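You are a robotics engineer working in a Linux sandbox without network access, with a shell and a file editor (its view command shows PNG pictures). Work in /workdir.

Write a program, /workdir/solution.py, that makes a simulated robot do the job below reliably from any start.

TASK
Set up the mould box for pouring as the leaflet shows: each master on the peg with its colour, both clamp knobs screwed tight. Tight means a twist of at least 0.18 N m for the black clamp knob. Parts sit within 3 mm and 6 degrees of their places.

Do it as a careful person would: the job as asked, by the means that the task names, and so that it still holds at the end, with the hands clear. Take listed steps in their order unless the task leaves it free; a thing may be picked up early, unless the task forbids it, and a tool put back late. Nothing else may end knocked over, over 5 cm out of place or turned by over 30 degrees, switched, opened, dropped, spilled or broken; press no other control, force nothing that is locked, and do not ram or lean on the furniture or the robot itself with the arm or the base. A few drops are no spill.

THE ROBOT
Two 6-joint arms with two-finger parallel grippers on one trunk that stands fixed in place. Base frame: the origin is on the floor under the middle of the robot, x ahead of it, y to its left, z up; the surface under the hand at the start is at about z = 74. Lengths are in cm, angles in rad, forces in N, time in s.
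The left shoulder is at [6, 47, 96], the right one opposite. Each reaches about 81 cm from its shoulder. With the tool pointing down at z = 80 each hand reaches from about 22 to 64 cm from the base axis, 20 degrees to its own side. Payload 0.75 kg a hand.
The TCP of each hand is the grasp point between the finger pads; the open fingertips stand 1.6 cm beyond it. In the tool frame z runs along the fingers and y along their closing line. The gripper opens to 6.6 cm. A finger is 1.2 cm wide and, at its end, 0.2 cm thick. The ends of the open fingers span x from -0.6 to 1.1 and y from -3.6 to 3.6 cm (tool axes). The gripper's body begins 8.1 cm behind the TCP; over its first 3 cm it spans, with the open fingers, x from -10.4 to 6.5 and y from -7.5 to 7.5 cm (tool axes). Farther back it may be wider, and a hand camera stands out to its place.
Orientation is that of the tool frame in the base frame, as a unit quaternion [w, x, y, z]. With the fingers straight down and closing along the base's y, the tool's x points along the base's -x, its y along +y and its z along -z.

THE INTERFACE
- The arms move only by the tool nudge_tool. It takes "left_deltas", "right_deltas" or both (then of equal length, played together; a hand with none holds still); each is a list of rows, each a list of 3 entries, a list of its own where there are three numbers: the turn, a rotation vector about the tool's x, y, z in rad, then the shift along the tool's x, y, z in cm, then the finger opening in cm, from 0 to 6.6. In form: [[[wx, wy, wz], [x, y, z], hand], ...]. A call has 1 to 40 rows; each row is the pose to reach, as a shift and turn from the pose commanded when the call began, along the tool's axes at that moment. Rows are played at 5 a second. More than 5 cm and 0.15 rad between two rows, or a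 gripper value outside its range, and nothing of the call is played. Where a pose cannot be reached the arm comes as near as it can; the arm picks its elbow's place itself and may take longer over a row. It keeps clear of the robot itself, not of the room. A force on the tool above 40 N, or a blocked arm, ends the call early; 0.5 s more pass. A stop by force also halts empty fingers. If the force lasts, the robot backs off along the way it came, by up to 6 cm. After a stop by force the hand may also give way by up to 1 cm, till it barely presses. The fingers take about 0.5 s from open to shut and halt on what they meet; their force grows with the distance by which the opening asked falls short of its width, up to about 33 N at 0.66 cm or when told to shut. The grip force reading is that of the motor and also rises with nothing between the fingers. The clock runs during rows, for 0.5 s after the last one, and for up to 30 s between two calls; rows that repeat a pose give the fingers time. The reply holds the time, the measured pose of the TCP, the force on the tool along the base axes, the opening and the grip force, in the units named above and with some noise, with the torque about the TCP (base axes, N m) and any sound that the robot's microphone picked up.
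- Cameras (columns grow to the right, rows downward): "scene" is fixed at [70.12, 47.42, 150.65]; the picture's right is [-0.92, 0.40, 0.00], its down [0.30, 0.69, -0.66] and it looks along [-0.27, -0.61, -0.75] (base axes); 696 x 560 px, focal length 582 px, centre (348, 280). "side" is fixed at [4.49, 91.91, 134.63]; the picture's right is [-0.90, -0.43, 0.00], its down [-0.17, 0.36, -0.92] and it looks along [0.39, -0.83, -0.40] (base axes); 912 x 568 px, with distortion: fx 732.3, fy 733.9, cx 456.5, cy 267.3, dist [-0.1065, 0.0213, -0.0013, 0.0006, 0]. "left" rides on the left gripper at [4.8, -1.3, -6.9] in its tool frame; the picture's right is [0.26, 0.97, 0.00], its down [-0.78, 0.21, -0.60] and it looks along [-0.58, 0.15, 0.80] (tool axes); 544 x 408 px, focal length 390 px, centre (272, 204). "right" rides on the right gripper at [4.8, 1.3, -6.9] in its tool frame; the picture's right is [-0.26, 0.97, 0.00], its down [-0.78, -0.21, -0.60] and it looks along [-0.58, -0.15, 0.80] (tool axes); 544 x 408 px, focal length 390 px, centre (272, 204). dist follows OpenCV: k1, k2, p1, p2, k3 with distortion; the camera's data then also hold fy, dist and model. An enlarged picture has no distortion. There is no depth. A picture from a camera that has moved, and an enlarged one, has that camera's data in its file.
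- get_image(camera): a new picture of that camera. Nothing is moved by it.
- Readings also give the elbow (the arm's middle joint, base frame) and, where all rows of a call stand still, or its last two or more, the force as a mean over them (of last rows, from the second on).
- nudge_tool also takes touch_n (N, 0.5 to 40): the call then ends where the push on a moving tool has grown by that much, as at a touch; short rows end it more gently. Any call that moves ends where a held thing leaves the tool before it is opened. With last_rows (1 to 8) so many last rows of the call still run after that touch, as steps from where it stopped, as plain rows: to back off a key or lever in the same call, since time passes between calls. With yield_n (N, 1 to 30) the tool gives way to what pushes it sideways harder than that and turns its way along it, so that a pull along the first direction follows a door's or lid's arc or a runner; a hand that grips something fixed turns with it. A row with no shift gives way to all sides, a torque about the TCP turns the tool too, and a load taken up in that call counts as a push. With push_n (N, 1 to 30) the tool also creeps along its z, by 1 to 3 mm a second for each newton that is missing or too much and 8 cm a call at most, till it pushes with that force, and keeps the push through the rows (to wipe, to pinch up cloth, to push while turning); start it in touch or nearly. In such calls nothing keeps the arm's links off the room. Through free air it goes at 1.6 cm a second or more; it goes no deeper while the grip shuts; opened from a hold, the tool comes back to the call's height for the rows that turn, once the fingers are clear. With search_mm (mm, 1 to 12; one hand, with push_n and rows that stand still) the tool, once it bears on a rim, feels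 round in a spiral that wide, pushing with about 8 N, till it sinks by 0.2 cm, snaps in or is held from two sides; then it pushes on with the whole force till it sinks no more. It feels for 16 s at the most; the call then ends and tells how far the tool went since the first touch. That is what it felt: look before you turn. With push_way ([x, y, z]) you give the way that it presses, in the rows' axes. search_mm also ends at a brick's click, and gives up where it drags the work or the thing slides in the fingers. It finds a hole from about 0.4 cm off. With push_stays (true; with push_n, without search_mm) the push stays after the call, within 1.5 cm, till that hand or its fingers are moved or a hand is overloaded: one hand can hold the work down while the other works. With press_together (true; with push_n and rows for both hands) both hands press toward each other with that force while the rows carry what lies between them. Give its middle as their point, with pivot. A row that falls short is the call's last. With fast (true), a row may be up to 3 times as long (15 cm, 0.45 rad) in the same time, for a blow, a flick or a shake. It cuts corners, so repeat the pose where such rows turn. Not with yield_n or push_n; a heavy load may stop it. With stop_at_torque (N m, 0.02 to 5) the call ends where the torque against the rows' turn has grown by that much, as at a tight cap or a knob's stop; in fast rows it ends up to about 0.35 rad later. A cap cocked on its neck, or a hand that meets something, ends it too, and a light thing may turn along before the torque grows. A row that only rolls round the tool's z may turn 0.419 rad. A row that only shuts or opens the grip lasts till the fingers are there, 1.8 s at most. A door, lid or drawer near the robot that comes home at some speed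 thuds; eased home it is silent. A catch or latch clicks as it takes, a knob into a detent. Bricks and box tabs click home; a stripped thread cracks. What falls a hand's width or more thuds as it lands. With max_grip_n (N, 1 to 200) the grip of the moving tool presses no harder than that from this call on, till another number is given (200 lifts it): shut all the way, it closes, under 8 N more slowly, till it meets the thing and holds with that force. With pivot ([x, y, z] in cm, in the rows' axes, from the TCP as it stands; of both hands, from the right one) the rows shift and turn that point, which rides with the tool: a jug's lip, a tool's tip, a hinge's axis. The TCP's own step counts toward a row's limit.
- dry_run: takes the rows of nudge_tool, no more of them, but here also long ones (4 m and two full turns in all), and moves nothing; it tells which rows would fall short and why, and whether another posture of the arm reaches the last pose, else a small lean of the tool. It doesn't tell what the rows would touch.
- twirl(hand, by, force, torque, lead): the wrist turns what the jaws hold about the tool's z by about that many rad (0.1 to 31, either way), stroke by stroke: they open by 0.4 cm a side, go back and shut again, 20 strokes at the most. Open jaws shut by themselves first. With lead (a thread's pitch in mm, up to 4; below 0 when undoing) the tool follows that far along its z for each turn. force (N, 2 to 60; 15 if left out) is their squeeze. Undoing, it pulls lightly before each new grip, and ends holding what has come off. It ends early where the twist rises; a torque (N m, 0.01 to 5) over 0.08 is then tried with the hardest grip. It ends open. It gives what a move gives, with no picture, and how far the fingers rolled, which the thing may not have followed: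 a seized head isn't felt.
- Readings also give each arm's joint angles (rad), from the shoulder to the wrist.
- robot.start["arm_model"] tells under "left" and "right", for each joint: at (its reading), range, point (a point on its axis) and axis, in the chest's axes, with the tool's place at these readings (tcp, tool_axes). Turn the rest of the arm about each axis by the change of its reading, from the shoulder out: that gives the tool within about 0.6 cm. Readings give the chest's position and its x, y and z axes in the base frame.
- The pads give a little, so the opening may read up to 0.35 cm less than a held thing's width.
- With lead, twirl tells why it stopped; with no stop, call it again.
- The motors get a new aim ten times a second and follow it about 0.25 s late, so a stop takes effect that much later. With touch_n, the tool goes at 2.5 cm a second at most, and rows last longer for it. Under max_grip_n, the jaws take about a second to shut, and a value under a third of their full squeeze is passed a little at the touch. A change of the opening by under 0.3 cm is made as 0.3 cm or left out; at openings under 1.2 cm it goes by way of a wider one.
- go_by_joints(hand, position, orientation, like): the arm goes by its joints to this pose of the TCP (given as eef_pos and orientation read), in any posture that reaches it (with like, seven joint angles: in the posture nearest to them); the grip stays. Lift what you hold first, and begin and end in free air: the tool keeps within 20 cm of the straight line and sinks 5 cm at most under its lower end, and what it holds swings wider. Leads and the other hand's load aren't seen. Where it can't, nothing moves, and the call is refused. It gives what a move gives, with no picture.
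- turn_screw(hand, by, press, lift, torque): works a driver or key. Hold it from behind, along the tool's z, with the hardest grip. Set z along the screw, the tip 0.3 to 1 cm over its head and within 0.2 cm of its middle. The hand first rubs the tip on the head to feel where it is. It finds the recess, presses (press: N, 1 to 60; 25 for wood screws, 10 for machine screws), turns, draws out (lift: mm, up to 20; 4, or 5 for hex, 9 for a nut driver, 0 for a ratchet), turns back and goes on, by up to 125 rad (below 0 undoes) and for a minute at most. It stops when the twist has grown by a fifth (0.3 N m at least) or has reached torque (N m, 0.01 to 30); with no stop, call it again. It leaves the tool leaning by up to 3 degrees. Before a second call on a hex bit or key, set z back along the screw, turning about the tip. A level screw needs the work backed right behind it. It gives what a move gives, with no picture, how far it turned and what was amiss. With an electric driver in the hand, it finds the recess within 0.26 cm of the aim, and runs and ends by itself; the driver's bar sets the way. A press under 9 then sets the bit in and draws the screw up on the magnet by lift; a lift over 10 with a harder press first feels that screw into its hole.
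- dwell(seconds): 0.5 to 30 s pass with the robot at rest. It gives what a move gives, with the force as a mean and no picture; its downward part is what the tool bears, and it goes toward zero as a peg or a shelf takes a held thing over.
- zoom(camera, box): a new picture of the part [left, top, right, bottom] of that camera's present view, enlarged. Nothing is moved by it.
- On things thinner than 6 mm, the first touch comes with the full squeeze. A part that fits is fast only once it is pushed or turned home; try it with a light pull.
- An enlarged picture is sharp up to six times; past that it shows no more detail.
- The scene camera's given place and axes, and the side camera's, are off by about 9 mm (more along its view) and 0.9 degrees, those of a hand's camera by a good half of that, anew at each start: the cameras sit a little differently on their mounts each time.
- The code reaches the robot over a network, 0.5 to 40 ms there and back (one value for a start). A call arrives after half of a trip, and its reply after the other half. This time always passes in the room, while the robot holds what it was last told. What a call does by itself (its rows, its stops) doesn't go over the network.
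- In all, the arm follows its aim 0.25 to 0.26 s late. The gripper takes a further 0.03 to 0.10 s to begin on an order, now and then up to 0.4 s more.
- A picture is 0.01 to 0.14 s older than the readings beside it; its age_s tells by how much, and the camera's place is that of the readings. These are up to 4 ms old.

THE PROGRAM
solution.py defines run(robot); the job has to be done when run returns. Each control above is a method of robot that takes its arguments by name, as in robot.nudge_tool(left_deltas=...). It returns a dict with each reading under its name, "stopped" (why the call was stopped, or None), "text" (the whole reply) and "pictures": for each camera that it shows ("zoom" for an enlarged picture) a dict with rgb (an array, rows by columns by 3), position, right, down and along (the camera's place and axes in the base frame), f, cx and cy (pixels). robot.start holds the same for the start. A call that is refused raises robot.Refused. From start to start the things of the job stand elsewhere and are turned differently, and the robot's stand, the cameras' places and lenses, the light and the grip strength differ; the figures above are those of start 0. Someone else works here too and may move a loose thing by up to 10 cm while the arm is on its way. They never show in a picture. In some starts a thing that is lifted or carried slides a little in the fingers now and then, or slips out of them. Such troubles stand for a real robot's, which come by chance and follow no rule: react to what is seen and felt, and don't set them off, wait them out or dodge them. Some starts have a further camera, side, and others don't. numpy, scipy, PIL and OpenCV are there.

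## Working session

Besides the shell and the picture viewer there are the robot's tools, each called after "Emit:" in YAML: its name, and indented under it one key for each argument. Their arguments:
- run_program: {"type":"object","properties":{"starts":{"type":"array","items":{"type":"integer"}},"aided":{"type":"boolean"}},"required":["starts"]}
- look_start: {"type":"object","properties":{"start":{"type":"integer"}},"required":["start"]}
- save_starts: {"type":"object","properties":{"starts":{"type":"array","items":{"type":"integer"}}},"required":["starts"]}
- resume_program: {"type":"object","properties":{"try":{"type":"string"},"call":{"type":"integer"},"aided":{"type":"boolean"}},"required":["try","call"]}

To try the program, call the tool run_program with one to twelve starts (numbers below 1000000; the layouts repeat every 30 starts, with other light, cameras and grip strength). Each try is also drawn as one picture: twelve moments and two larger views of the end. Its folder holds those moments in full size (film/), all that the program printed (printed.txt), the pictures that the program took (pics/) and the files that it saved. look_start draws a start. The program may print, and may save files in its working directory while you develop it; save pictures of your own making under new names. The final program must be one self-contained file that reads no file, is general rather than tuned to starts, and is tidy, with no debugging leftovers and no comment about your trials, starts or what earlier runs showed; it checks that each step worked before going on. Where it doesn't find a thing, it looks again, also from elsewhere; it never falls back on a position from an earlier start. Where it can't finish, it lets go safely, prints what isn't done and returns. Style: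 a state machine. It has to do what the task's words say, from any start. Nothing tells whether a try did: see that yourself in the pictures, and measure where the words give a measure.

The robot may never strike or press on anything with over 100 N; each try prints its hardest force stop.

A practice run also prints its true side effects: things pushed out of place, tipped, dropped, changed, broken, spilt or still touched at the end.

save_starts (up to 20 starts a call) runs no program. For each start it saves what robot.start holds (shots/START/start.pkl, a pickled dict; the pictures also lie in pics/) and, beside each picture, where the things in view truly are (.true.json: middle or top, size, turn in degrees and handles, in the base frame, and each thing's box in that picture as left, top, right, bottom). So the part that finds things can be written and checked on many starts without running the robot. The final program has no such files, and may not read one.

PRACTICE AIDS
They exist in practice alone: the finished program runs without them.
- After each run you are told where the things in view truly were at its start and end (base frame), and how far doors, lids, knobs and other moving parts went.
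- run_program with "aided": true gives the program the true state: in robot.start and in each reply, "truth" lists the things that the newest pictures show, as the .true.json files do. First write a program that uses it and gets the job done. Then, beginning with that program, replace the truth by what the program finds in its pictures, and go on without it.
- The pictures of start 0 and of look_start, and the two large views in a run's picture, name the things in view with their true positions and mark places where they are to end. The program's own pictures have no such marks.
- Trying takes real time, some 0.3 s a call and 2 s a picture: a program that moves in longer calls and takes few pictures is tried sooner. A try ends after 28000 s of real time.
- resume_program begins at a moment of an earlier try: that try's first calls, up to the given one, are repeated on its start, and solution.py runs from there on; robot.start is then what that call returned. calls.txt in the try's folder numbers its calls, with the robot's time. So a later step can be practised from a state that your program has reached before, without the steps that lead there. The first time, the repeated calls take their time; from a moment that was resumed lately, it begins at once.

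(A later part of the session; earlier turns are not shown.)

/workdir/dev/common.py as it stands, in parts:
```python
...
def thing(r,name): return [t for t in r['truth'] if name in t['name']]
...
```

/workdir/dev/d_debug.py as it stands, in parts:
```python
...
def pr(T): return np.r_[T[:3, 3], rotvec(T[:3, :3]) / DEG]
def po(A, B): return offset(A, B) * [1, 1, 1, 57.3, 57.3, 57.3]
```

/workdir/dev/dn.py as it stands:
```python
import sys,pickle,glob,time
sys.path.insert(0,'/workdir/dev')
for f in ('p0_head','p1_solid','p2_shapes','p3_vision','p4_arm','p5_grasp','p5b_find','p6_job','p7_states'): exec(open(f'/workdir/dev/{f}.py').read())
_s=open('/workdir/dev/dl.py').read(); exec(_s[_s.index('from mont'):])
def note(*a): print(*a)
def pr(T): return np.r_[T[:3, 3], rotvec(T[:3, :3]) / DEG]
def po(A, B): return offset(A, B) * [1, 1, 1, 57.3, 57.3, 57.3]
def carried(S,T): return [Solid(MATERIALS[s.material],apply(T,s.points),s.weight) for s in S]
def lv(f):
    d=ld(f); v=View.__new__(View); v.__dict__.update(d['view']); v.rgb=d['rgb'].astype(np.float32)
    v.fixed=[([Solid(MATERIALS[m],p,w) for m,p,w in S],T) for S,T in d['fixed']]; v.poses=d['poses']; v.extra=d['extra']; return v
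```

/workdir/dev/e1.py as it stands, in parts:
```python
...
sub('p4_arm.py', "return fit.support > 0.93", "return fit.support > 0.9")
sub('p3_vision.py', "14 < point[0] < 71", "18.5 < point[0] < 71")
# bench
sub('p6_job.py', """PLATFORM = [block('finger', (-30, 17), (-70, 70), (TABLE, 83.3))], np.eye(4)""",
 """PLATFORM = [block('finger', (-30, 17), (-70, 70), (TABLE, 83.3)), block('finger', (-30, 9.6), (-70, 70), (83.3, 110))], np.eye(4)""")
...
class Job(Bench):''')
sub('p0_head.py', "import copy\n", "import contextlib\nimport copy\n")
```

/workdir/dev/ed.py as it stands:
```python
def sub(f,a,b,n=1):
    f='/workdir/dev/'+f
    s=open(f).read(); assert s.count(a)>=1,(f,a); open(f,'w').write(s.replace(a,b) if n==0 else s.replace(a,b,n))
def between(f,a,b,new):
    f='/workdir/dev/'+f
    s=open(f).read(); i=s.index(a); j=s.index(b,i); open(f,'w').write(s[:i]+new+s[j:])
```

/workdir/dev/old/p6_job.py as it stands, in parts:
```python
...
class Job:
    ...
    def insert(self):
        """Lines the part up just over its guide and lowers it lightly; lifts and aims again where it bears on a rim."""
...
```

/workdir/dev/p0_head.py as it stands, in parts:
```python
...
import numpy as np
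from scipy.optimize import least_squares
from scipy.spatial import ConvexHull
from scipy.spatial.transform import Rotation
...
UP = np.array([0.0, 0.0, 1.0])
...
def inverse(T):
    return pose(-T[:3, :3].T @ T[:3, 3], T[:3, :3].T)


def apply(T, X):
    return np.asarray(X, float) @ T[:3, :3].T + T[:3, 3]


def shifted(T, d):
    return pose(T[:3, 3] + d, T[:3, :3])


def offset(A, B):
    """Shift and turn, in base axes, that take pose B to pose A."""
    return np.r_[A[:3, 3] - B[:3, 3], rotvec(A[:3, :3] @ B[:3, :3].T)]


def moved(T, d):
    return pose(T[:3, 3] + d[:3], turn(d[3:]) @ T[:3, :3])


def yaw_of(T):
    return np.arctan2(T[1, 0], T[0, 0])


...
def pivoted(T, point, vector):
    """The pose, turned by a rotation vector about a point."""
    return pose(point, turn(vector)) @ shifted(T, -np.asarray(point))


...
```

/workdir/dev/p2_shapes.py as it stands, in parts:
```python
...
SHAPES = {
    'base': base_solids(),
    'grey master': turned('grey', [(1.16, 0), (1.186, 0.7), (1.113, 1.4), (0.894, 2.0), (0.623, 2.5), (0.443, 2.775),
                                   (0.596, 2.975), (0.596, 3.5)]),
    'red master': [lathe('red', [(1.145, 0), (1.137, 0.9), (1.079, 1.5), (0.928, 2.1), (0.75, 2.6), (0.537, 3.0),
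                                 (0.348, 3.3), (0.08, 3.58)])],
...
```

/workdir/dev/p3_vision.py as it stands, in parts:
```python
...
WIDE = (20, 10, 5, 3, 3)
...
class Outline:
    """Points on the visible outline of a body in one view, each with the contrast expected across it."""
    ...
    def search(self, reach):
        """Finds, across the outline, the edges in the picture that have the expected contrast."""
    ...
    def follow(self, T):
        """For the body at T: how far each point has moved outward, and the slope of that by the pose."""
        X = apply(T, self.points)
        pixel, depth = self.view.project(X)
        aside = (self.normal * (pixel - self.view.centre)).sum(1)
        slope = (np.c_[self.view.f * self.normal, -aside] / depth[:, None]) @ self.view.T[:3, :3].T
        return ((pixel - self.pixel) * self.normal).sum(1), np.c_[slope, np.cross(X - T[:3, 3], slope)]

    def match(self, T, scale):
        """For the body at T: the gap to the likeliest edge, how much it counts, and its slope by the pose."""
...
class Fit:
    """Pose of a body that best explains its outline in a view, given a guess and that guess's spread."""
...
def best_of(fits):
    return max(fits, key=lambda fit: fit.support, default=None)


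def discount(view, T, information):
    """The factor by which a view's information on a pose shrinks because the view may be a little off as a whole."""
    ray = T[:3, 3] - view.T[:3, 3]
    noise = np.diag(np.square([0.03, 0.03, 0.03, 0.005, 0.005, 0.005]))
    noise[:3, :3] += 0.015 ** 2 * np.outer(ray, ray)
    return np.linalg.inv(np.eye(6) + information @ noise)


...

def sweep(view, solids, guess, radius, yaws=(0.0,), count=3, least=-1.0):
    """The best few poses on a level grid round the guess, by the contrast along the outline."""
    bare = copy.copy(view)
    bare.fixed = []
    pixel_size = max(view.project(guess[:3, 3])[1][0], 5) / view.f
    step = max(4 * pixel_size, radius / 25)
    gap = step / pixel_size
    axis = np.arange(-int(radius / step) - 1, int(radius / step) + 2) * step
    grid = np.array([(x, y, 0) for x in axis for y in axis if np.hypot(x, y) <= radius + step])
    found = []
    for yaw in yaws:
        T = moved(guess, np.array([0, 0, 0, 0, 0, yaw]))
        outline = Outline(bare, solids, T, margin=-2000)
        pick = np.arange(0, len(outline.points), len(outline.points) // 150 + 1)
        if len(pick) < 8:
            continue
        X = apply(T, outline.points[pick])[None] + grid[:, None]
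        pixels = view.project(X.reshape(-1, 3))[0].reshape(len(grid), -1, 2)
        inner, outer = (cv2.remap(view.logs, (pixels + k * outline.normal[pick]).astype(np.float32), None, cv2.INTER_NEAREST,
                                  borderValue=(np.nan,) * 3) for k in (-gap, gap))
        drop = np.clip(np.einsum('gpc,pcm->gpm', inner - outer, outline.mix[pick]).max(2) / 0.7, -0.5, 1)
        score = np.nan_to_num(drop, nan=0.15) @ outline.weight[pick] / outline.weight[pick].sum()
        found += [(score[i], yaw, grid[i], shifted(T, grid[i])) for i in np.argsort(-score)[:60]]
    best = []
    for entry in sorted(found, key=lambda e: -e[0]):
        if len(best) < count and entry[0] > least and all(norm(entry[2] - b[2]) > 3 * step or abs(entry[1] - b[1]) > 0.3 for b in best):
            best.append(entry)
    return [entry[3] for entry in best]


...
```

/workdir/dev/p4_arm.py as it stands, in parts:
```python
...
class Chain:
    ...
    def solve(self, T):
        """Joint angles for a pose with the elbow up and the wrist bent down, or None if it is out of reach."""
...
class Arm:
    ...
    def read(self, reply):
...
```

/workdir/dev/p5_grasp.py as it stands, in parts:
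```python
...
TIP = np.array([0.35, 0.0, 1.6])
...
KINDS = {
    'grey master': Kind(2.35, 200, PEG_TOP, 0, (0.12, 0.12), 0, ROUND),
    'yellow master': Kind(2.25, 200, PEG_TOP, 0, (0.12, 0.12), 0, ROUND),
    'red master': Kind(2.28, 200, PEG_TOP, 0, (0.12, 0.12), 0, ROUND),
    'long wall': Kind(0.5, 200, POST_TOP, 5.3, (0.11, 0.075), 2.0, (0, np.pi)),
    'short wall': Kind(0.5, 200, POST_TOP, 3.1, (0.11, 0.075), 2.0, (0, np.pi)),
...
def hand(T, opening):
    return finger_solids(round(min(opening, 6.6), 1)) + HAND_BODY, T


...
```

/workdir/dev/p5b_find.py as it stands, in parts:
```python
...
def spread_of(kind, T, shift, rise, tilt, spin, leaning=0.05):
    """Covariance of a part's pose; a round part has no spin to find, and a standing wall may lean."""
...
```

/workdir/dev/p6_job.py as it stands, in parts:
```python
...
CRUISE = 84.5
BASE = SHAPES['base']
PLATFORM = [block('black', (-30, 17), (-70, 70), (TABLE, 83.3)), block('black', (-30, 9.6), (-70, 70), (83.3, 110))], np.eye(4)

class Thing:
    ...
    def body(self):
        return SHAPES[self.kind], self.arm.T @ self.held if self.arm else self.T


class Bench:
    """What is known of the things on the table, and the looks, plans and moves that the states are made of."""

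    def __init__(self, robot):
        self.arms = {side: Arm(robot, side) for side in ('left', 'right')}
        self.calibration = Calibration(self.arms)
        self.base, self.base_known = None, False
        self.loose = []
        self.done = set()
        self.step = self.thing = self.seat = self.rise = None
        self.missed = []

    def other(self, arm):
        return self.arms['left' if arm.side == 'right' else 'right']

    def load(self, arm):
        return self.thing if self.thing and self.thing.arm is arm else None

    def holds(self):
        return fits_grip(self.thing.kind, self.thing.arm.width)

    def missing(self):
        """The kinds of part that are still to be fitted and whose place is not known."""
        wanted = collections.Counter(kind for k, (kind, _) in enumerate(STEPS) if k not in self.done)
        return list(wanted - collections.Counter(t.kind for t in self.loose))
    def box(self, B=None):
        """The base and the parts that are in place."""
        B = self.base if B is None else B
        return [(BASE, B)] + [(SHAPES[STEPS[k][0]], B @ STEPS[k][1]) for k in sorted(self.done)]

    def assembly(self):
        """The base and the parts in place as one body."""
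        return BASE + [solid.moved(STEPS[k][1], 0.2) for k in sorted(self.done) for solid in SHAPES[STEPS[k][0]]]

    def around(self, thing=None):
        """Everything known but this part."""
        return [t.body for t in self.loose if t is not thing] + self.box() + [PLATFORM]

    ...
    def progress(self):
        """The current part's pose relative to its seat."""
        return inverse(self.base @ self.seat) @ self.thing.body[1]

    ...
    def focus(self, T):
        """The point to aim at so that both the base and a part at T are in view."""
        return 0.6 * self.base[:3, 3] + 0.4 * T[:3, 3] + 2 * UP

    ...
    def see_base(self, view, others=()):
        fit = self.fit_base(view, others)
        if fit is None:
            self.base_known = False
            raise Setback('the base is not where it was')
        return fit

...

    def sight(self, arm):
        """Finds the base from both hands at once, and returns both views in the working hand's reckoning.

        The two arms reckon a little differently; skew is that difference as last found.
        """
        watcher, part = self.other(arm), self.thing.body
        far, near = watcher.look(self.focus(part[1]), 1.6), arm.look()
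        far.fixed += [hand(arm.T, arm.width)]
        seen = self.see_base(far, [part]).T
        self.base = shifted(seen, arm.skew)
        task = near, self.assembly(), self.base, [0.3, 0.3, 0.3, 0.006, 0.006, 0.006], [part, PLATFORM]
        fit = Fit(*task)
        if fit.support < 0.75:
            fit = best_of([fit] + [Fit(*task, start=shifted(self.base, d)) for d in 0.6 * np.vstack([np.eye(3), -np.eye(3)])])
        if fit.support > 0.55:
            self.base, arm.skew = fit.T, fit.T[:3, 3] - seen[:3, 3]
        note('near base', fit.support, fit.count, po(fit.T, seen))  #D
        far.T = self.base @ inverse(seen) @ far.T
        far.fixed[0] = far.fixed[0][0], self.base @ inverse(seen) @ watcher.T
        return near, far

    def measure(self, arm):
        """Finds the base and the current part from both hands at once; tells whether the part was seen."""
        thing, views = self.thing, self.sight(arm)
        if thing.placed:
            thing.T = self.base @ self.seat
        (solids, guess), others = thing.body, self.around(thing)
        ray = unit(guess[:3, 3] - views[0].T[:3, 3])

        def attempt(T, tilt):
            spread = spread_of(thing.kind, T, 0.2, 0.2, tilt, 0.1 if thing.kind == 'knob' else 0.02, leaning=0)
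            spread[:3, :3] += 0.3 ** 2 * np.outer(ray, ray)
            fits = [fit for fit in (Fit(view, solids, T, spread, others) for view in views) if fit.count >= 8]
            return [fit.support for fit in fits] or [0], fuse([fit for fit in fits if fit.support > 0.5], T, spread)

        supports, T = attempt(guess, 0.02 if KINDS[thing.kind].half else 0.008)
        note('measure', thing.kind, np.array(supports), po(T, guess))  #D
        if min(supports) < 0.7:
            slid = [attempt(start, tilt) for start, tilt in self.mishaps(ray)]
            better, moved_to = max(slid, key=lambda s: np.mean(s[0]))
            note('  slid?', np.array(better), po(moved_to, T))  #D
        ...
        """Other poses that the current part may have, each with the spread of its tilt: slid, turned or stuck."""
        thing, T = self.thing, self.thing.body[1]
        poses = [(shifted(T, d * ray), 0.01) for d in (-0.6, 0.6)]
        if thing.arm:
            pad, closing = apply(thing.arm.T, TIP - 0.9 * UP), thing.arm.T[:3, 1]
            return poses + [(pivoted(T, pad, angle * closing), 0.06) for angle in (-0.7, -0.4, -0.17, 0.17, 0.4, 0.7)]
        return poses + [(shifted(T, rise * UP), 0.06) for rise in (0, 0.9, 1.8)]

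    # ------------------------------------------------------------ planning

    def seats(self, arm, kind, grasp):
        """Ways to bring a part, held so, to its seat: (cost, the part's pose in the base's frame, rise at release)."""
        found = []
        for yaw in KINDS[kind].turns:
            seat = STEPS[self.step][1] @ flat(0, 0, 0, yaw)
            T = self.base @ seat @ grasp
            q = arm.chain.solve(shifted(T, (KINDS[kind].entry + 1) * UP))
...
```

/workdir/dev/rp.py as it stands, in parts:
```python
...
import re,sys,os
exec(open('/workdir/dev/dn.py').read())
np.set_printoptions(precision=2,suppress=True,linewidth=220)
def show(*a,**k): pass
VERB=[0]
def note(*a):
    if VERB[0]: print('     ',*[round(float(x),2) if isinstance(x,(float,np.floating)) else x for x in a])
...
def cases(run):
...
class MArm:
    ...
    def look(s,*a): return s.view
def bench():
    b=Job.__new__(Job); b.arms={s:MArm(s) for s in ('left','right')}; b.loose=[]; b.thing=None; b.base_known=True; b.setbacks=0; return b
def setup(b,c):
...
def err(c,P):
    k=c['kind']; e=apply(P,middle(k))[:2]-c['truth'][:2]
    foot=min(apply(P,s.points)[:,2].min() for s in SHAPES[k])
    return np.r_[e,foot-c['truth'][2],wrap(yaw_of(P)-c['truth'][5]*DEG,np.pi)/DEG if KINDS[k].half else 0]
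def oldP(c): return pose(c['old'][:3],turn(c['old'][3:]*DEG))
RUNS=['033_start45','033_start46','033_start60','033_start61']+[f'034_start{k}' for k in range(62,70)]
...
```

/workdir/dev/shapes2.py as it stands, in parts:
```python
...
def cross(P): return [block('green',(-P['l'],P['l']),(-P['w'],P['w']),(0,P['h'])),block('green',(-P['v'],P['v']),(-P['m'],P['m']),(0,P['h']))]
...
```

```bash
cd /workdir; ./v 034_start69 2 700 153 154 159 160; python3 - <<'E'
import cv2,numpy as np
a=cv2.imread('/workdir/pics/a.png'); print(a.shape)
E
./l 034_start69 520 545 | grep -v "trim" | head -20
```

```text
(1050, 1400, 3)
 520.5 again [0.01 0.03 4.13 -0.29 0.25 0.06] [-1.4, 2.2, 1.8]
 521.4 PECK short wall 1 [-0. 0.] [0.02 0.06 4.25 -0.29 0.25 0.07] -> [0.03 0.07 3.95 -0.12 0.1 -0.03] [-0.7, 0.5, 1.0]
 521.4 base 0.91 536 [0.14 0.19 -0.06 0.15 -0.07 -0.33]
 521.4 near base 0.774 200 [-0.16 -0.19 0.11 0.08 0.23 0.37]
 521.4 measure short wall [0.65 0.95] [-0.01 0.02 0.05 -0.03 0.02 0.06]
 521.4 slid? [0.97 0.91] [0.44 -0.46 0.24 -5.56 -5.17 -0.22]
 521.4 SEEN [-0.31 -0.44 4.22 -6.38 4.87 -0.17] depth [-0.04 0.48] true [0.05 0.04 3.9 -0. -0. -180.]
 524.3 base 0.909 549 [0.18 0.19 -0.1 -0.03 -0.24 -0.38]
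 524.3 near base 0.828 288 [-0.15 -0.15 0.05 -0.3 0.19 0.41]
 524.3 measure short wall [0.94 0.64] [0. 0.01 0.05 -0.4 0.08 -0.2]
 524.3 slid? [0.86 0.98] [0.04 0.24 0.04 7. 0.12 0.42]
 524.3 SEEN [0.29 -0.14 6.31 1.31 -6.53 0.38] depth [-1.52 -2.22] true [0.24 0.08 5.8 -0. -0. -180.]
 538.8 again [-0.11 -0.39 4.27 -0.68 0.46 0.32] [2.2, -1.8, 2.3]
 539.7 PECK short wall 2 [0.03 -0.05] [-0.09 -0.28 4.68 -0.61 0.55 0.18] -> [-0.15 -0.4 4.02 -0.77 0.54 0.31] [0.4, -0.3, 1.0]
 539.7 base 0.944 531 [0.19 0.17 -0.02 0.38 -0.2 -0.41]
 539.7 near base 0.759 228 [-0.21 -0.21 -0.01 -0.03 -0.01 0.2]
 539.7 measure short wall [0.85 0.82] [-0.03 -0.15 -0. -2.88 -0.76 -0.5]
 539.7 SEEN [-0.22 -0.42 4.03 -1.88 3.61 0.06] depth [0.22 0.61] true [0.07 -0.05 3.6 -0. -0. -180.]
 541.2 base 0.92 548 [0.22 0.23 0.02 -0.06 -0.05 -0.08]
 541.2 near base 0.786 275 [-0.25 -0.2 0.01 -0.28 0.31 0.41]
```

View /workdir/pics/a.png

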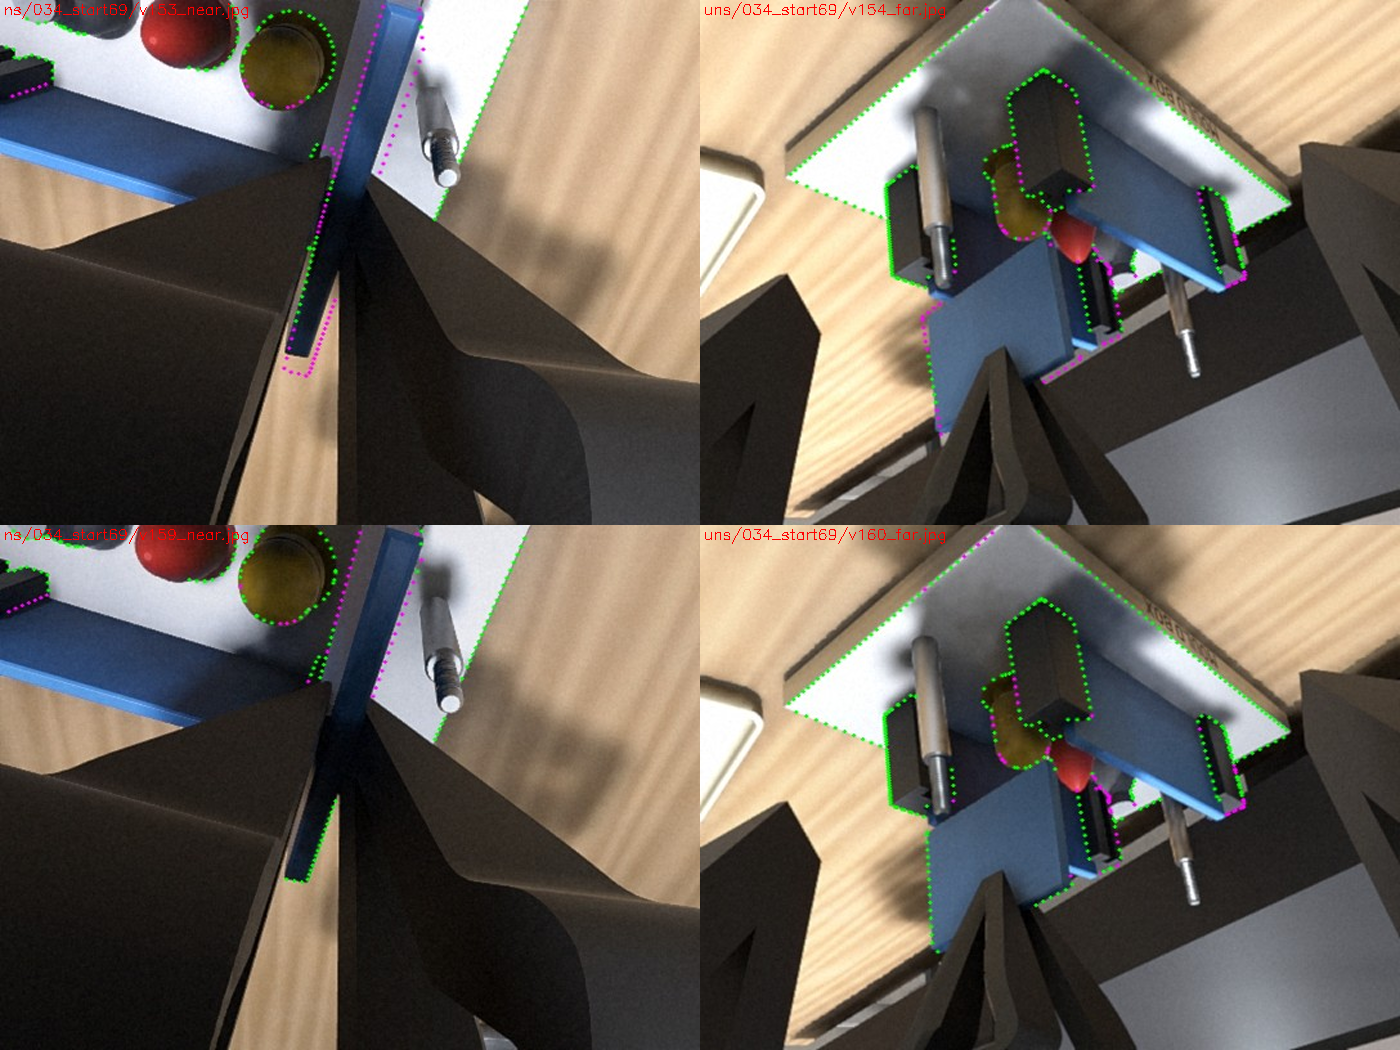

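```bash
cd /workdir; cp -r dev dev_bak8 2>/dev/null; cat > /tmp/e.py <<'E'
import sys; sys.path.insert(0,'/workdir/dev')
from ed import *
between('p3_vision.py','def discount(','def sweep(','''def tempered(view, T, information):
    """The factor by which a view's information on a pose shrinks because its errors are not all independent."""
    ray = T[:3, 3] - view.T[:3, 3]
    noise = np.diag(np.square([TUNE[1]] * 3 + [TUNE[2]] * 3))
    noise[:3, :3] += TUNE[3] ** 2 * np.outer(ray, ray)
    return np.linalg.inv(np.eye(6) / TUNE[0] + information @ noise)


TUNE = [0.15, 0.02, 0.004, 0.012]


class PairFit:
    """Pose of a part from a near and a far view at once.

    The far view may be off against the near one by a motion about the part, slip, whose covariance is doubt.
    """

    LINKS = np.eye(6, 12), np.c_[np.eye(6), np.eye(6)]

    def __init__(self, views, solids, guess, spread, doubt, others):
        prior, x = np.linalg.inv(block_diag(spread, doubt)), np.zeros(12)
        for reach in WIDE:
            outlines = [Outline(view, solids, moved(guess, link @ x), others) for view, link in zip(views, self.LINKS)]
            terms = [(outline, link) for outline, link in zip(outlines, self.LINKS) if len(outline.points) >= 8]
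            for outline, _ in terms:
                outline.search(reach)
            for scale in np.geomspace(reach * 0.8, max(reach / 4, 1.2), 7):
                information, pull, self.supports = prior.copy(), -prior @ x, []
                for outline, link in terms:
                    T = moved(guess, link @ x)
                    gap, merit, slope = outline.match(T, scale)
                    weighted = slope.T * merit * outline.weight / scale ** 2
                    weighted = link.T @ tempered(outline.view, T, weighted @ slope / TUNE[0]) @ weighted / TUNE[0] if reach > 5 else link.T @ tempered(outline.view, T, weighted @ slope) @ weighted
                    information += weighted @ slope @ link
                    pull += weighted @ gap
                    self.supports.append(np.mean((np.abs(gap) < 1.8) & (merit > 0.04)))
                x += np.linalg.solve(information, pull)
        self.T, self.slip = moved(guess, x[:6]), x[6:]
        self.support = np.mean(self.supports) if terms else 0.0


def promise(view, solids, T, others):
    """The information on a body's pose that a view can be expected to give."""
    slope = Outline(view, solids, T, others).follow(T)[1] / 1.6
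    return tempered(view, T, slope.T @ slope) @ slope.T @ slope


''')
sub('p0_head.py','from scipy.optimize import least_squares\n','from scipy.linalg import block_diag\n')
sub('p0_head.py','def yaw_of(T):','''def carried_over(spread, lever):
    """The covariance of a small motion, taken about a point that far from the one it was given for."""
    L = np.eye(6)
    L[:3, 3:] = np.cross(np.eye(3), lever).T
    return L @ spread @ L.T


def yaw_of(T):''')
between('p6_job.py','    def sight(self, arm):','    # ------------------------------------------------------------ planning','''    def sight(self, arm):
        """Finds the base from both hands at once.

        The two arms reckon a little differently; skew is that difference as last found. Returns both views in the
        working hand's reckoning, and the covariance of the base's pose there.
        """
        watcher, part = self.other(arm), self.thing.body
        far, near = watcher.look(self.focus(part[1]), 1.6), arm.look()
        far.fixed += [hand(arm.T, arm.width)]
        seen = self.see_base(far, [part]).T
        self.base, doubt = shifted(seen, arm.skew), SKEW
        task = near, self.assembly(), self.base, SKEW, [part, PLATFORM]
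        fit = Fit(*task)
        if fit.support < 0.7:
            fit = best_of([fit] + [Fit(*task, start=shifted(self.base, d)) for d in 0.6 * np.vstack([np.eye(3), -np.eye(3)])])
        if fit.support > 0.55:
            gained = fit.information - np.linalg.inv(SKEW)
            factor = tempered(near, fit.T, gained)
            doubt = np.linalg.inv(np.linalg.inv(SKEW) + factor @ gained)
            self.base = moved(self.base, doubt @ factor @ fit.information @ offset(fit.T, self.base))
        arm.skew = self.base[:3, 3] - seen[:3, 3]
        note('near base', fit.support, fit.count, po(self.base, seen), np.sqrt(np.diag(doubt))[:3])  #D
        far.T = self.base @ inverse(seen) @ far.T
        far.fixed[0] = far.fixed[0][0], self.base @ inverse(seen) @ watcher.T
        return (near, far), doubt

    def measure(self, arm):
        """Finds the base and the current part from both hands at once; tells whether the part was seen."""
        thing, (views, doubt) = self.thing, self.sight(arm)
        if thing.placed:
            thing.T = self.base @ self.seat
        solids, others, best = SHAPES[thing.kind], self.around(thing), None
        for guess, spread in thing.guesses():
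            fit = PairFit(views, solids, guess, spread, carried_over(doubt, guess[:3, 3] - self.base[:3, 3]), others)
            note('measure' if best is None else '  slid?', thing.kind, np.array(fit.supports), po(fit.T, thing.body[1]), fit.slip[:3])  #D
            if best is None:
                best, fit.support = fit, fit.support + 0.06
            best = best_of([best, fit])
            if min(best.supports, default=1) > 0.72:
                break
        for name, view, T in zip(('near', 'far'), views, (best.T, moved(best.T, best.slip))): show(name, view, [(solids, T), *self.box()], (thing.kind, thing.body[1], arm.T))  #D
        self.last = best  #D
        if best.support < 0.6:
            return False
        base = best.T @ inverse(moved(best.T, best.slip)) @ self.base
        arm.skew += base[:3, 3] - self.base[:3, 3]
        self.base, thing.T, thing.held = base, best.T, inverse(arm.T) @ best.T
        return True

''')
sub('p6_job.py','''        return SHAPES[self.kind], self.arm.T @ self.held if self.arm else self.T
''','''        return SHAPES[self.kind], self.arm.T @ self.held if self.arm else self.T

    def guesses(self):
        """Poses that the part may have, each with its covariance: first as last known, then slid, turned or stuck."""
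        T, long = self.body[1], KINDS[self.kind].half > 0
        if not self.arm:
            yield T, spread_of(self.kind, T, 0.2, 0.25, 0.02 if long else 0.008, 0.1 if self.kind == 'knob' else 0.02, leaning=0)
            for rise in (0, 0.9, 1.8):
                yield shifted(T, rise * UP), spread_of(self.kind, T, 0.3, 0.4, 0.06, 0.1, leaning=0)
            return
        along, closing, down = self.arm.T[:3, :3].T
        pad = apply(self.arm.T, TIP - 0.9 * UP)
        if 'wall' in self.kind:
            # A wall lies flat between the pads, and can only slide and turn in their plane.
            T = pivoted(T, pad, np.cross(T[:3, 1], closing) * np.sign(T[:3, 1] @ closing))
            T = shifted(T, (pad - T[:3, 3]) @ closing * closing)
        across, firm = (0.03, 0.005) if 'wall' in self.kind else (0.15, 0.015 if long else 0.008)
        slides = [(0, 0, 0.025 if long else 0.008)] + [(d * down, 0, 0.02) for d in (-0.7, 0.7)]
        slides += [(d * along, 0, 0.02) for d in (-0.7, 0.7) + (-1.5, 1.5) * long]
        for shift, angle, swing in slides + [(0, angle, 0.06) for angle in (-0.17, 0.17, -0.4, 0.4, -0.7, 0.7)]:
            guess = shifted(pivoted(T, pad, angle * closing), shift)
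            axes = block_diag(*[self.arm.T[:3, :3]] * 2)
            spread = axes @ np.diag(np.square([0.25, across, 0.3, firm, swing, firm])) @ axes.T
            if self.kind == 'knob':
                spread[3:, 3:] += 0.1 ** 2 * np.outer(T[:3, 2], T[:3, 2])
            yield guess, carried_over(spread, guess[:3, 3] - pad)
''')
sub('p6_job.py',"BASE = SHAPES['base']\n","SKEW = np.diag(np.square([0.25, 0.25, 0.25, 0.006, 0.006, 0.006]))\nBASE = SHAPES['base']\n")
E
python3 /tmp/e.py; grep -n "least_squares" dev/p[0-7]*.py | head -3
cat > dev/r2.py <<'E'
exec(open('/workdir/dev/rp.py').read().split("if __name__")[0])
import json
tag=sys.argv[1]; kinds=sys.argv[2].split(','); exec(os.environ.get('X',''))
out=[]
for r in (sys.argv[3:] or RUNS):
    b=bench(); n=0
    for c in cases(r):
        if c['truth'] is None or not any(k in c['kind'] for k in kinds): continue
        n=0 if c['fresh'] else n+1
        if n>7 and not c['placed']: continue
        arm=setup(b,c); t=time.process_time()
        try: ok=b.measure(arm)
        except Setback as e: ok=None
        P=b.progress()
        out.append(dict(run=r,t=c['t'],v=c['v'],kind=c['kind'],placed=c['placed'],ok=ok,e=err(c,P),old=err(c,oldP(c)),sup=b.last.supports,cpu=time.process_time()-t,P=pr(P),truth=c['truth']))
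pickle.dump(out,open(f'/tmp/{tag}.pkl','wb'))
E
cat > dev/r3.py <<'E'
import pickle,sys,collections,numpy as np,glob
np.set_printoptions(precision=2,suppress=True,linewidth=220)
R=[c for f in sorted(glob.glob(f'/tmp/{sys.argv[1]}*.pkl')) for c in pickle.load(open(f,'rb'))]
E=collections.defaultdict(list)
for c in R: E[c['kind'].replace('grey ','').replace('red ','').replace('yellow ',''),c['placed']].append(c)
for k,C in E.items():
    C=[c for c in C if np.abs(c['old'][:2]).max()<3]
    for key in ('old','e')[len(sys.argv)<3:]:
        e=np.abs([c[key] for c in C if c['ok']]); print(k,key,len(e),'/',len(C),'med',np.median(e,0),'p90',np.percentile(e,90,axis=0),'max',e.max(0), 'cpu %.1f'%np.mean([c['cpu'] for c in C]))
if len(sys.argv)>3:
  for c in R:
    if not c['ok'] or np.abs(c['e'][:2]).max()>float(sys.argv[3]): print(c['run'][-2:],c['t'],c['v'],c['kind'],c['placed'],c['ok'],np.array(c['sup']),c['e'])
E
cat > rr <<'E'
#!/bin/bash
export OMP_NUM_THREADS=1 OPENBLAS_NUM_THREADS=1
cd /workdir; python3 dev/r2.py $1_a $2 033_start45 033_start46 033_start60 033_start61 034_start62 034_start64 034_start66 & python3 dev/r2.py $1_b $2 034_start63 034_start65 034_start67 034_start68 034_start69; wait
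E
chmod +x rr; time ./rr a wall; python3 dev/r3.py a_ 1 0.2
```

```text
('long wall', False) old 69 / 80 med [0.05 0.08 0.11 0.3 ] p90 [1.45 0.22 0.25 0.81] max [2.11 0.33 0.34 1.06] cpu 1.2
('long wall', False) e 69 / 80 med [0.04 0.05 0.12 0.24] p90 [0.09 0.13 0.23 0.59] max [0.18 0.26 0.36 0.71] cpu 1.2
('long wall', True) old 21 / 24 med [0.02 0.04 0.04 0.2 ] p90 [0.09 0.11 0.09 0.53] max [0.1  0.27 0.29 0.62] cpu 1.3
('long wall', True) e 21 / 24 med [0.03 0.05 0.04 0.24] p90 [0.09 0.12 0.07 0.46] max [0.11 0.16 0.08 0.6 ] cpu 1.3
('short wall', False) old 61 / 61 med [0.04 0.07 0.11 0.26] p90 [0.12 0.17 0.33 0.94] max [0.56 0.31 0.46 1.37] cpu 1.5
('short wall', False) e 61 / 61 med [0.03 0.07 0.1  0.24] p90 [0.08 0.12 0.29 0.74] max [0.13 0.21 0.34 0.95] cpu 1.5
('short wall', True) old 20 / 21 med [0.06 0.05 0.04 0.35] p90 [0.09 0.15 0.1  0.55] max [0.11 0.2  0.23 0.9 ] cpu 1.4
('short wall', True) e 20 / 21 med [0.05 0.06 0.03 0.29] p90 [0.09 0.1  0.06 0.54] max [0.14 0.21 0.11 0.62] cpu 1.4
45 352.8 97 long wall False False [0.43 0.58] [ 0.57  0.05 -0.19 -0.15]
60 396.1 102 short wall False True [0.4  0.93] [-0.07  0.21  0.21 -0.28]
60 406.6 108 short wall False True [0.52 0.74] [0.03 0.21 0.09 0.22]
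62 312.9 79 long wall False True [0.59 0.99] [ 0.03 -0.23  0.31 -0.38]
64 360.7 105 long wall True False [0.96 0.18] [-0.28  0.01 -2.1   0.  ]
64 400.3 111 long wall False False [0.64 0.48] [-1.37 -0.01  0.41 -0.05]
64 406.5 114 long wall False False [0.45 0.49] [-1.19 -0.   -2.07  0.21]
64 410.3 117 long wall False False [0.56 0.4 ] [-1.12  0.06 -1.87 -0.51]
64 414.1 120 long wall False False [0.55 0.45] [-1.17  0.1  -2.14 -0.07]
64 415.6 123 long wall False False [0.45 0.42] [-1.11  0.15 -2.42 -1.23]
64 423.8 126 long wall False False [0.36 0.22] [-1.18  0.12 -2.18 -0.73]
64 425.3 129 long wall False False [0.21 0.34] [-1.17  0.05 -2.27 -0.67]
64 430.7 132 long wall False False [0.62 0.46] [-1.18  0.09 -2.15 -0.98]
66 245.2 66 long wall False True [0.81 0.73] [-0.06  0.26  0.19  0.67]
66 260.7 72 long wall False True [0.82 0.75] [-0.01  0.23 -0.05 -0.05]
63 275.4 65 long wall False False [0.53 0.49] [-40.85   9.29   7.13 -44.7 ]
63 281.9 68 long wall False False [0.35 0.38] [-41.4    9.53   3.65 -44.64]
63 288.7 71 long wall True True [0.62 0.58] [-40.8    9.43   1.01 -45.37]
63 321.6 83 long wall True False [0.51 0.31] [-0.14 -0.15 -2.6   1.  ]
63 363.7 89 long wall False False [0.18 0.97] [ 0.16 -0.    1.    0.19]
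63 371.5 92 long wall False False [0.08 0.93] [ 0.09  0.05  0.11 -0.07]
63 501.3 125 short wall False False [0.  0.3] [ -5.74   3.73  -0.7  -87.18]
63 527.3 132 short wall False False [0.   0.12] [ -5.99   3.87  -0.82 -87.58]
63 564.7 139 short wall False False [0.   0.26] [ -5.91   3.79  -1.26 -88.68]
63 572.0 142 short wall False False [0. 0.] [ -5.96   3.94  -2.68 -88.87]
63 598.5 149 short wall False False [0. 0.] [  1.68  -3.89  -1.42 -87.64]
65 644.1 150 long wall True False [0.93 0.08] [ 1.77  0.08 -0.    0.  ]
67 438.6 108 short wall True True [0.88 1.  ] [ 0.05 -0.21 -0.06  0.3 ]
69 647.9 197 short wall True False [0.02 0.06] [-0.55 -1.09 -0.   -5.  ]
real	2m27.489s
user	4m21.120s
sys	0m1.812s
```

```bash
cd /workdir; cat > dev/r4.py <<'E'
exec(open('/workdir/dev/rp.py').read().split("if __name__")[0])
exec(os.environ.get('X',''))
ims=[]
def draw(view,bodies):
    im=np.clip(view.rgb,0,255).astype(np.uint8)[:,:,::-1].copy(); bodies=list(bodies)
    for k,(S,T) in enumerate(bodies):
        o=Outline(view,S,T,bodies[:k]+bodies[k+1:],spacing=6)
        if not len(o.points) or k>1: continue
        o.search(3); g,m,_=o.match(T,1.2)
        for u,gg,mm in zip(o.pixel,g,m): cv2.circle(im,tuple(np.round(u*8).astype(int)),7,(0,255,0) if abs(gg)<1.5 and mm>.08 else (255,0,255),-1,cv2.LINE_AA,3)
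    return cv2.resize(im,(680,510))
def show(name,view,bodies=(),extra=None):
    if name!='base' and VERB[0]: ims.append(draw(view,bodies))
for a in sys.argv[1:]:
    r,v=a.split(':'); r=[x for x in RUNS if x.endswith(r)][0]; C=cases(r); i=[c['v'] for c in C].index(int(v)); j=i
    while not C[j]['fresh']: j-=1
    b=bench()
    for k in range(j,i+1):
        VERB[0]=k==i; c=C[k]; arm=setup(b,c); ok=b.measure(arm)
    print(a,ok,err(c,b.progress()),'P',pr(b.progress()),'truth',c['truth'])
cv2.imwrite('/workdir/pics/a.png',np.vstack([np.hstack(ims[i:i+2]) for i in range(0,len(ims),2)]))
E
python3 dev/r4.py 64:111 45:97 66:66 | cut -c1-140
```

```text
      base 0.92 617 [-0.02  0.02 -0.38  0.18  0.18 -0.16]
      near base 0.77 258 [ 0.05 -0.06  0.23 -0.06 -0.02  0.05] [0.05 0.06 0.15]
      measure long wall [0.03 0.18] [-0.   -0.01  0.04  0.04  0.27 -0.19] [-0.    0.    0.01]
        slid? long wall [0.19 0.06] [-0.01 -0.01  0.59 -0.05  0.27 -0.17] [ 0.01 -0.01 -0.02]
        slid? long wall [0.03 0.06] [ 0.01  0.   -0.64  0.05  0.27 -0.19] [-0.01  0.01  0.02]
        slid? long wall [0.01 0.13] [-0.14 -0.67  0.1   0.12  0.26 -0.2 ] [-0.    0.    0.01]
        slid? long wall [0.14 0.22] [ 0.19  0.85  0.1   0.29  0.23 -0.17] [ 0.01  0.   -0.  ]
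        slid? long wall [0.  0.1] [-0.31 -1.46  0.07  0.16  0.25 -0.19] [-0.    0.    0.02]
        slid? long wall [0.12 0.21] [ 0.31  1.45  0.09  0.08  0.28 -0.22] [ 0.   -0.   -0.01]
        slid? long wall [0.58 0.49] [ -0.11  -0.53   0.88 -11.66   2.77  -0.35] [-0.04  0.05  0.16]
        slid? long wall [0.08 0.33] [ 0.1   0.45 -0.14  7.82 -1.38 -0.08] [ 0.01 -0.01 -0.04]
        slid? long wall [0.2  0.07] [ -0.25  -1.19   0.47 -23.3    5.2   -0.53] [-0.01  0.01  0.03]
        slid? long wall [0.02 0.08] [ 0.26  1.22  0.24 22.04 -4.38  0.17] [-0.    0.01  0.02]
        slid? long wall [0.16 0.04] [ -0.43  -1.98   0.75 -38.29   8.34  -0.79] [ 0.   -0.01 -0.01]
        slid? long wall [0.   0.05] [ 0.41  1.98  0.64 38.96 -7.95  0.44] [ 0.   -0.   -0.01]
64:111 False [-1.34  0.03  0.54 -0.04] P [-0.03 -0.11  6.05 -0.5  -0.03 -0.04] truth [   1.31   -0.11    5.5    -0.     -0.   -180.  ]
      base 0.97 571 [ 0.13  0.15  0.06  0.47 -0.27  0.18]
      near base 0.96 299 [-0.13 -0.15 -0.06 -0.15  0.08 -0.05] [0.08 0.03 0.16]
      measure long wall [0.43 0.58] [ 0.27 -0.34  0.2   0.23 -0.23  0.14] [ 0.03 -0.    0.  ]
        slid? long wall [0.39 0.68] [ 0.24 -0.31  0.49  0.22 -0.18  0.14] [ 0.06 -0.02 -0.12]
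        slid? long wall [0.47 0.58] [ 0.29 -0.35  0.07  0.14 -0.27  0.07] [0.01 0.01 0.09]
        slid? long wall [0.44 0.66] [ 0.35 -0.45  0.17  0.42 -0.04  0.16] [-0.03  0.    0.07]
        slid? long wall [0.37 0.37] [-0.43  0.56  0.26  0.22 -0.26  0.17] [-0.03  0.02  0.12]
        slid? long wall [0.36 0.69] [ 0.43 -0.56  0.25  0.42 -0.04  0.19] [-0.12  0.03  0.23]
        slid? long wall [0.44 0.34] [-0.9   1.18  0.25  0.21 -0.28  0.17] [-0.02  0.02  0.11]
        slid? long wall [0.47 0.55] [ 0.3  -0.39  0.27 -1.28 -1.33  0.05] [ 0.03 -0.    0.02]
        slid? long wall [0.3  0.69] [ 0.23 -0.28  0.26  1.26  0.51  0.21] [ 0.03 -0.    0.02]
        slid? long wall [0.01 0.12] [  0.96  -1.25   0.4  -17.78 -13.96   0.03] [-0.    0.    0.01]
        slid? long wall [0.06 0.06] [-1.01  1.32  0.22 18.46 13.84  0.24] [ 0.   -0.   -0.01]
        slid? long wall [0.   0.12] [  1.52  -1.98   0.97 -30.74 -23.89  -0.03] [-0.01  0.    0.01]
        slid? long wall [0.04 0.06] [-1.72  2.22  0.94 32.38 24.53  0.3 ] [-0.  0.  0.]
45:97 False [ 0.57  0.05 -0.19 -0.15] P [-0.09  0.09  6.3   0.27  0.87 -0.15] truth [  -0.62    0.02    6.4    -0.     -0.   -180.  ]
      base 0.89 589 [ 0.47  0.46  0.25  0.3  -0.38  0.16]
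      near base 0.85 249 [-0.47 -0.46 -0.25 -0.06  0.12 -0.09] [0.06 0.04 0.17]
      measure long wall [0.62 0.64] [-0.19  0.18  0.04 -0.34 -0.2  -0.05] [-0.03 -0.01 -0.01]
        slid? long wall [0.83 0.63] [-0.19  0.17  0.15 -0.31 -0.17 -0.08] [-0.03 -0.01 -0.11]
        slid? long wall [0.52 0.83] [-0.21  0.2  -0.11 -0.41 -0.32  0.15] [-0.05 -0.01  0.13]
        slid? long wall [0.65 0.34] [ 0.53 -0.45  0.04 -0.28 -0.12 -0.05] [ 0.    0.   -0.02]
        slid? long wall [0.81 0.73] [-0.31  0.29  0.07 -0.18 -0.07 -0.01] [ 0.04 -0.01 -0.09]
66:66 True [-0.06  0.26  0.19  0.67] P [-0.33 -0.03  6.64 -0.84 -0.44 -0.34] truth [ -0.29  -0.26   6.4    0.     0.   179.  ]
```

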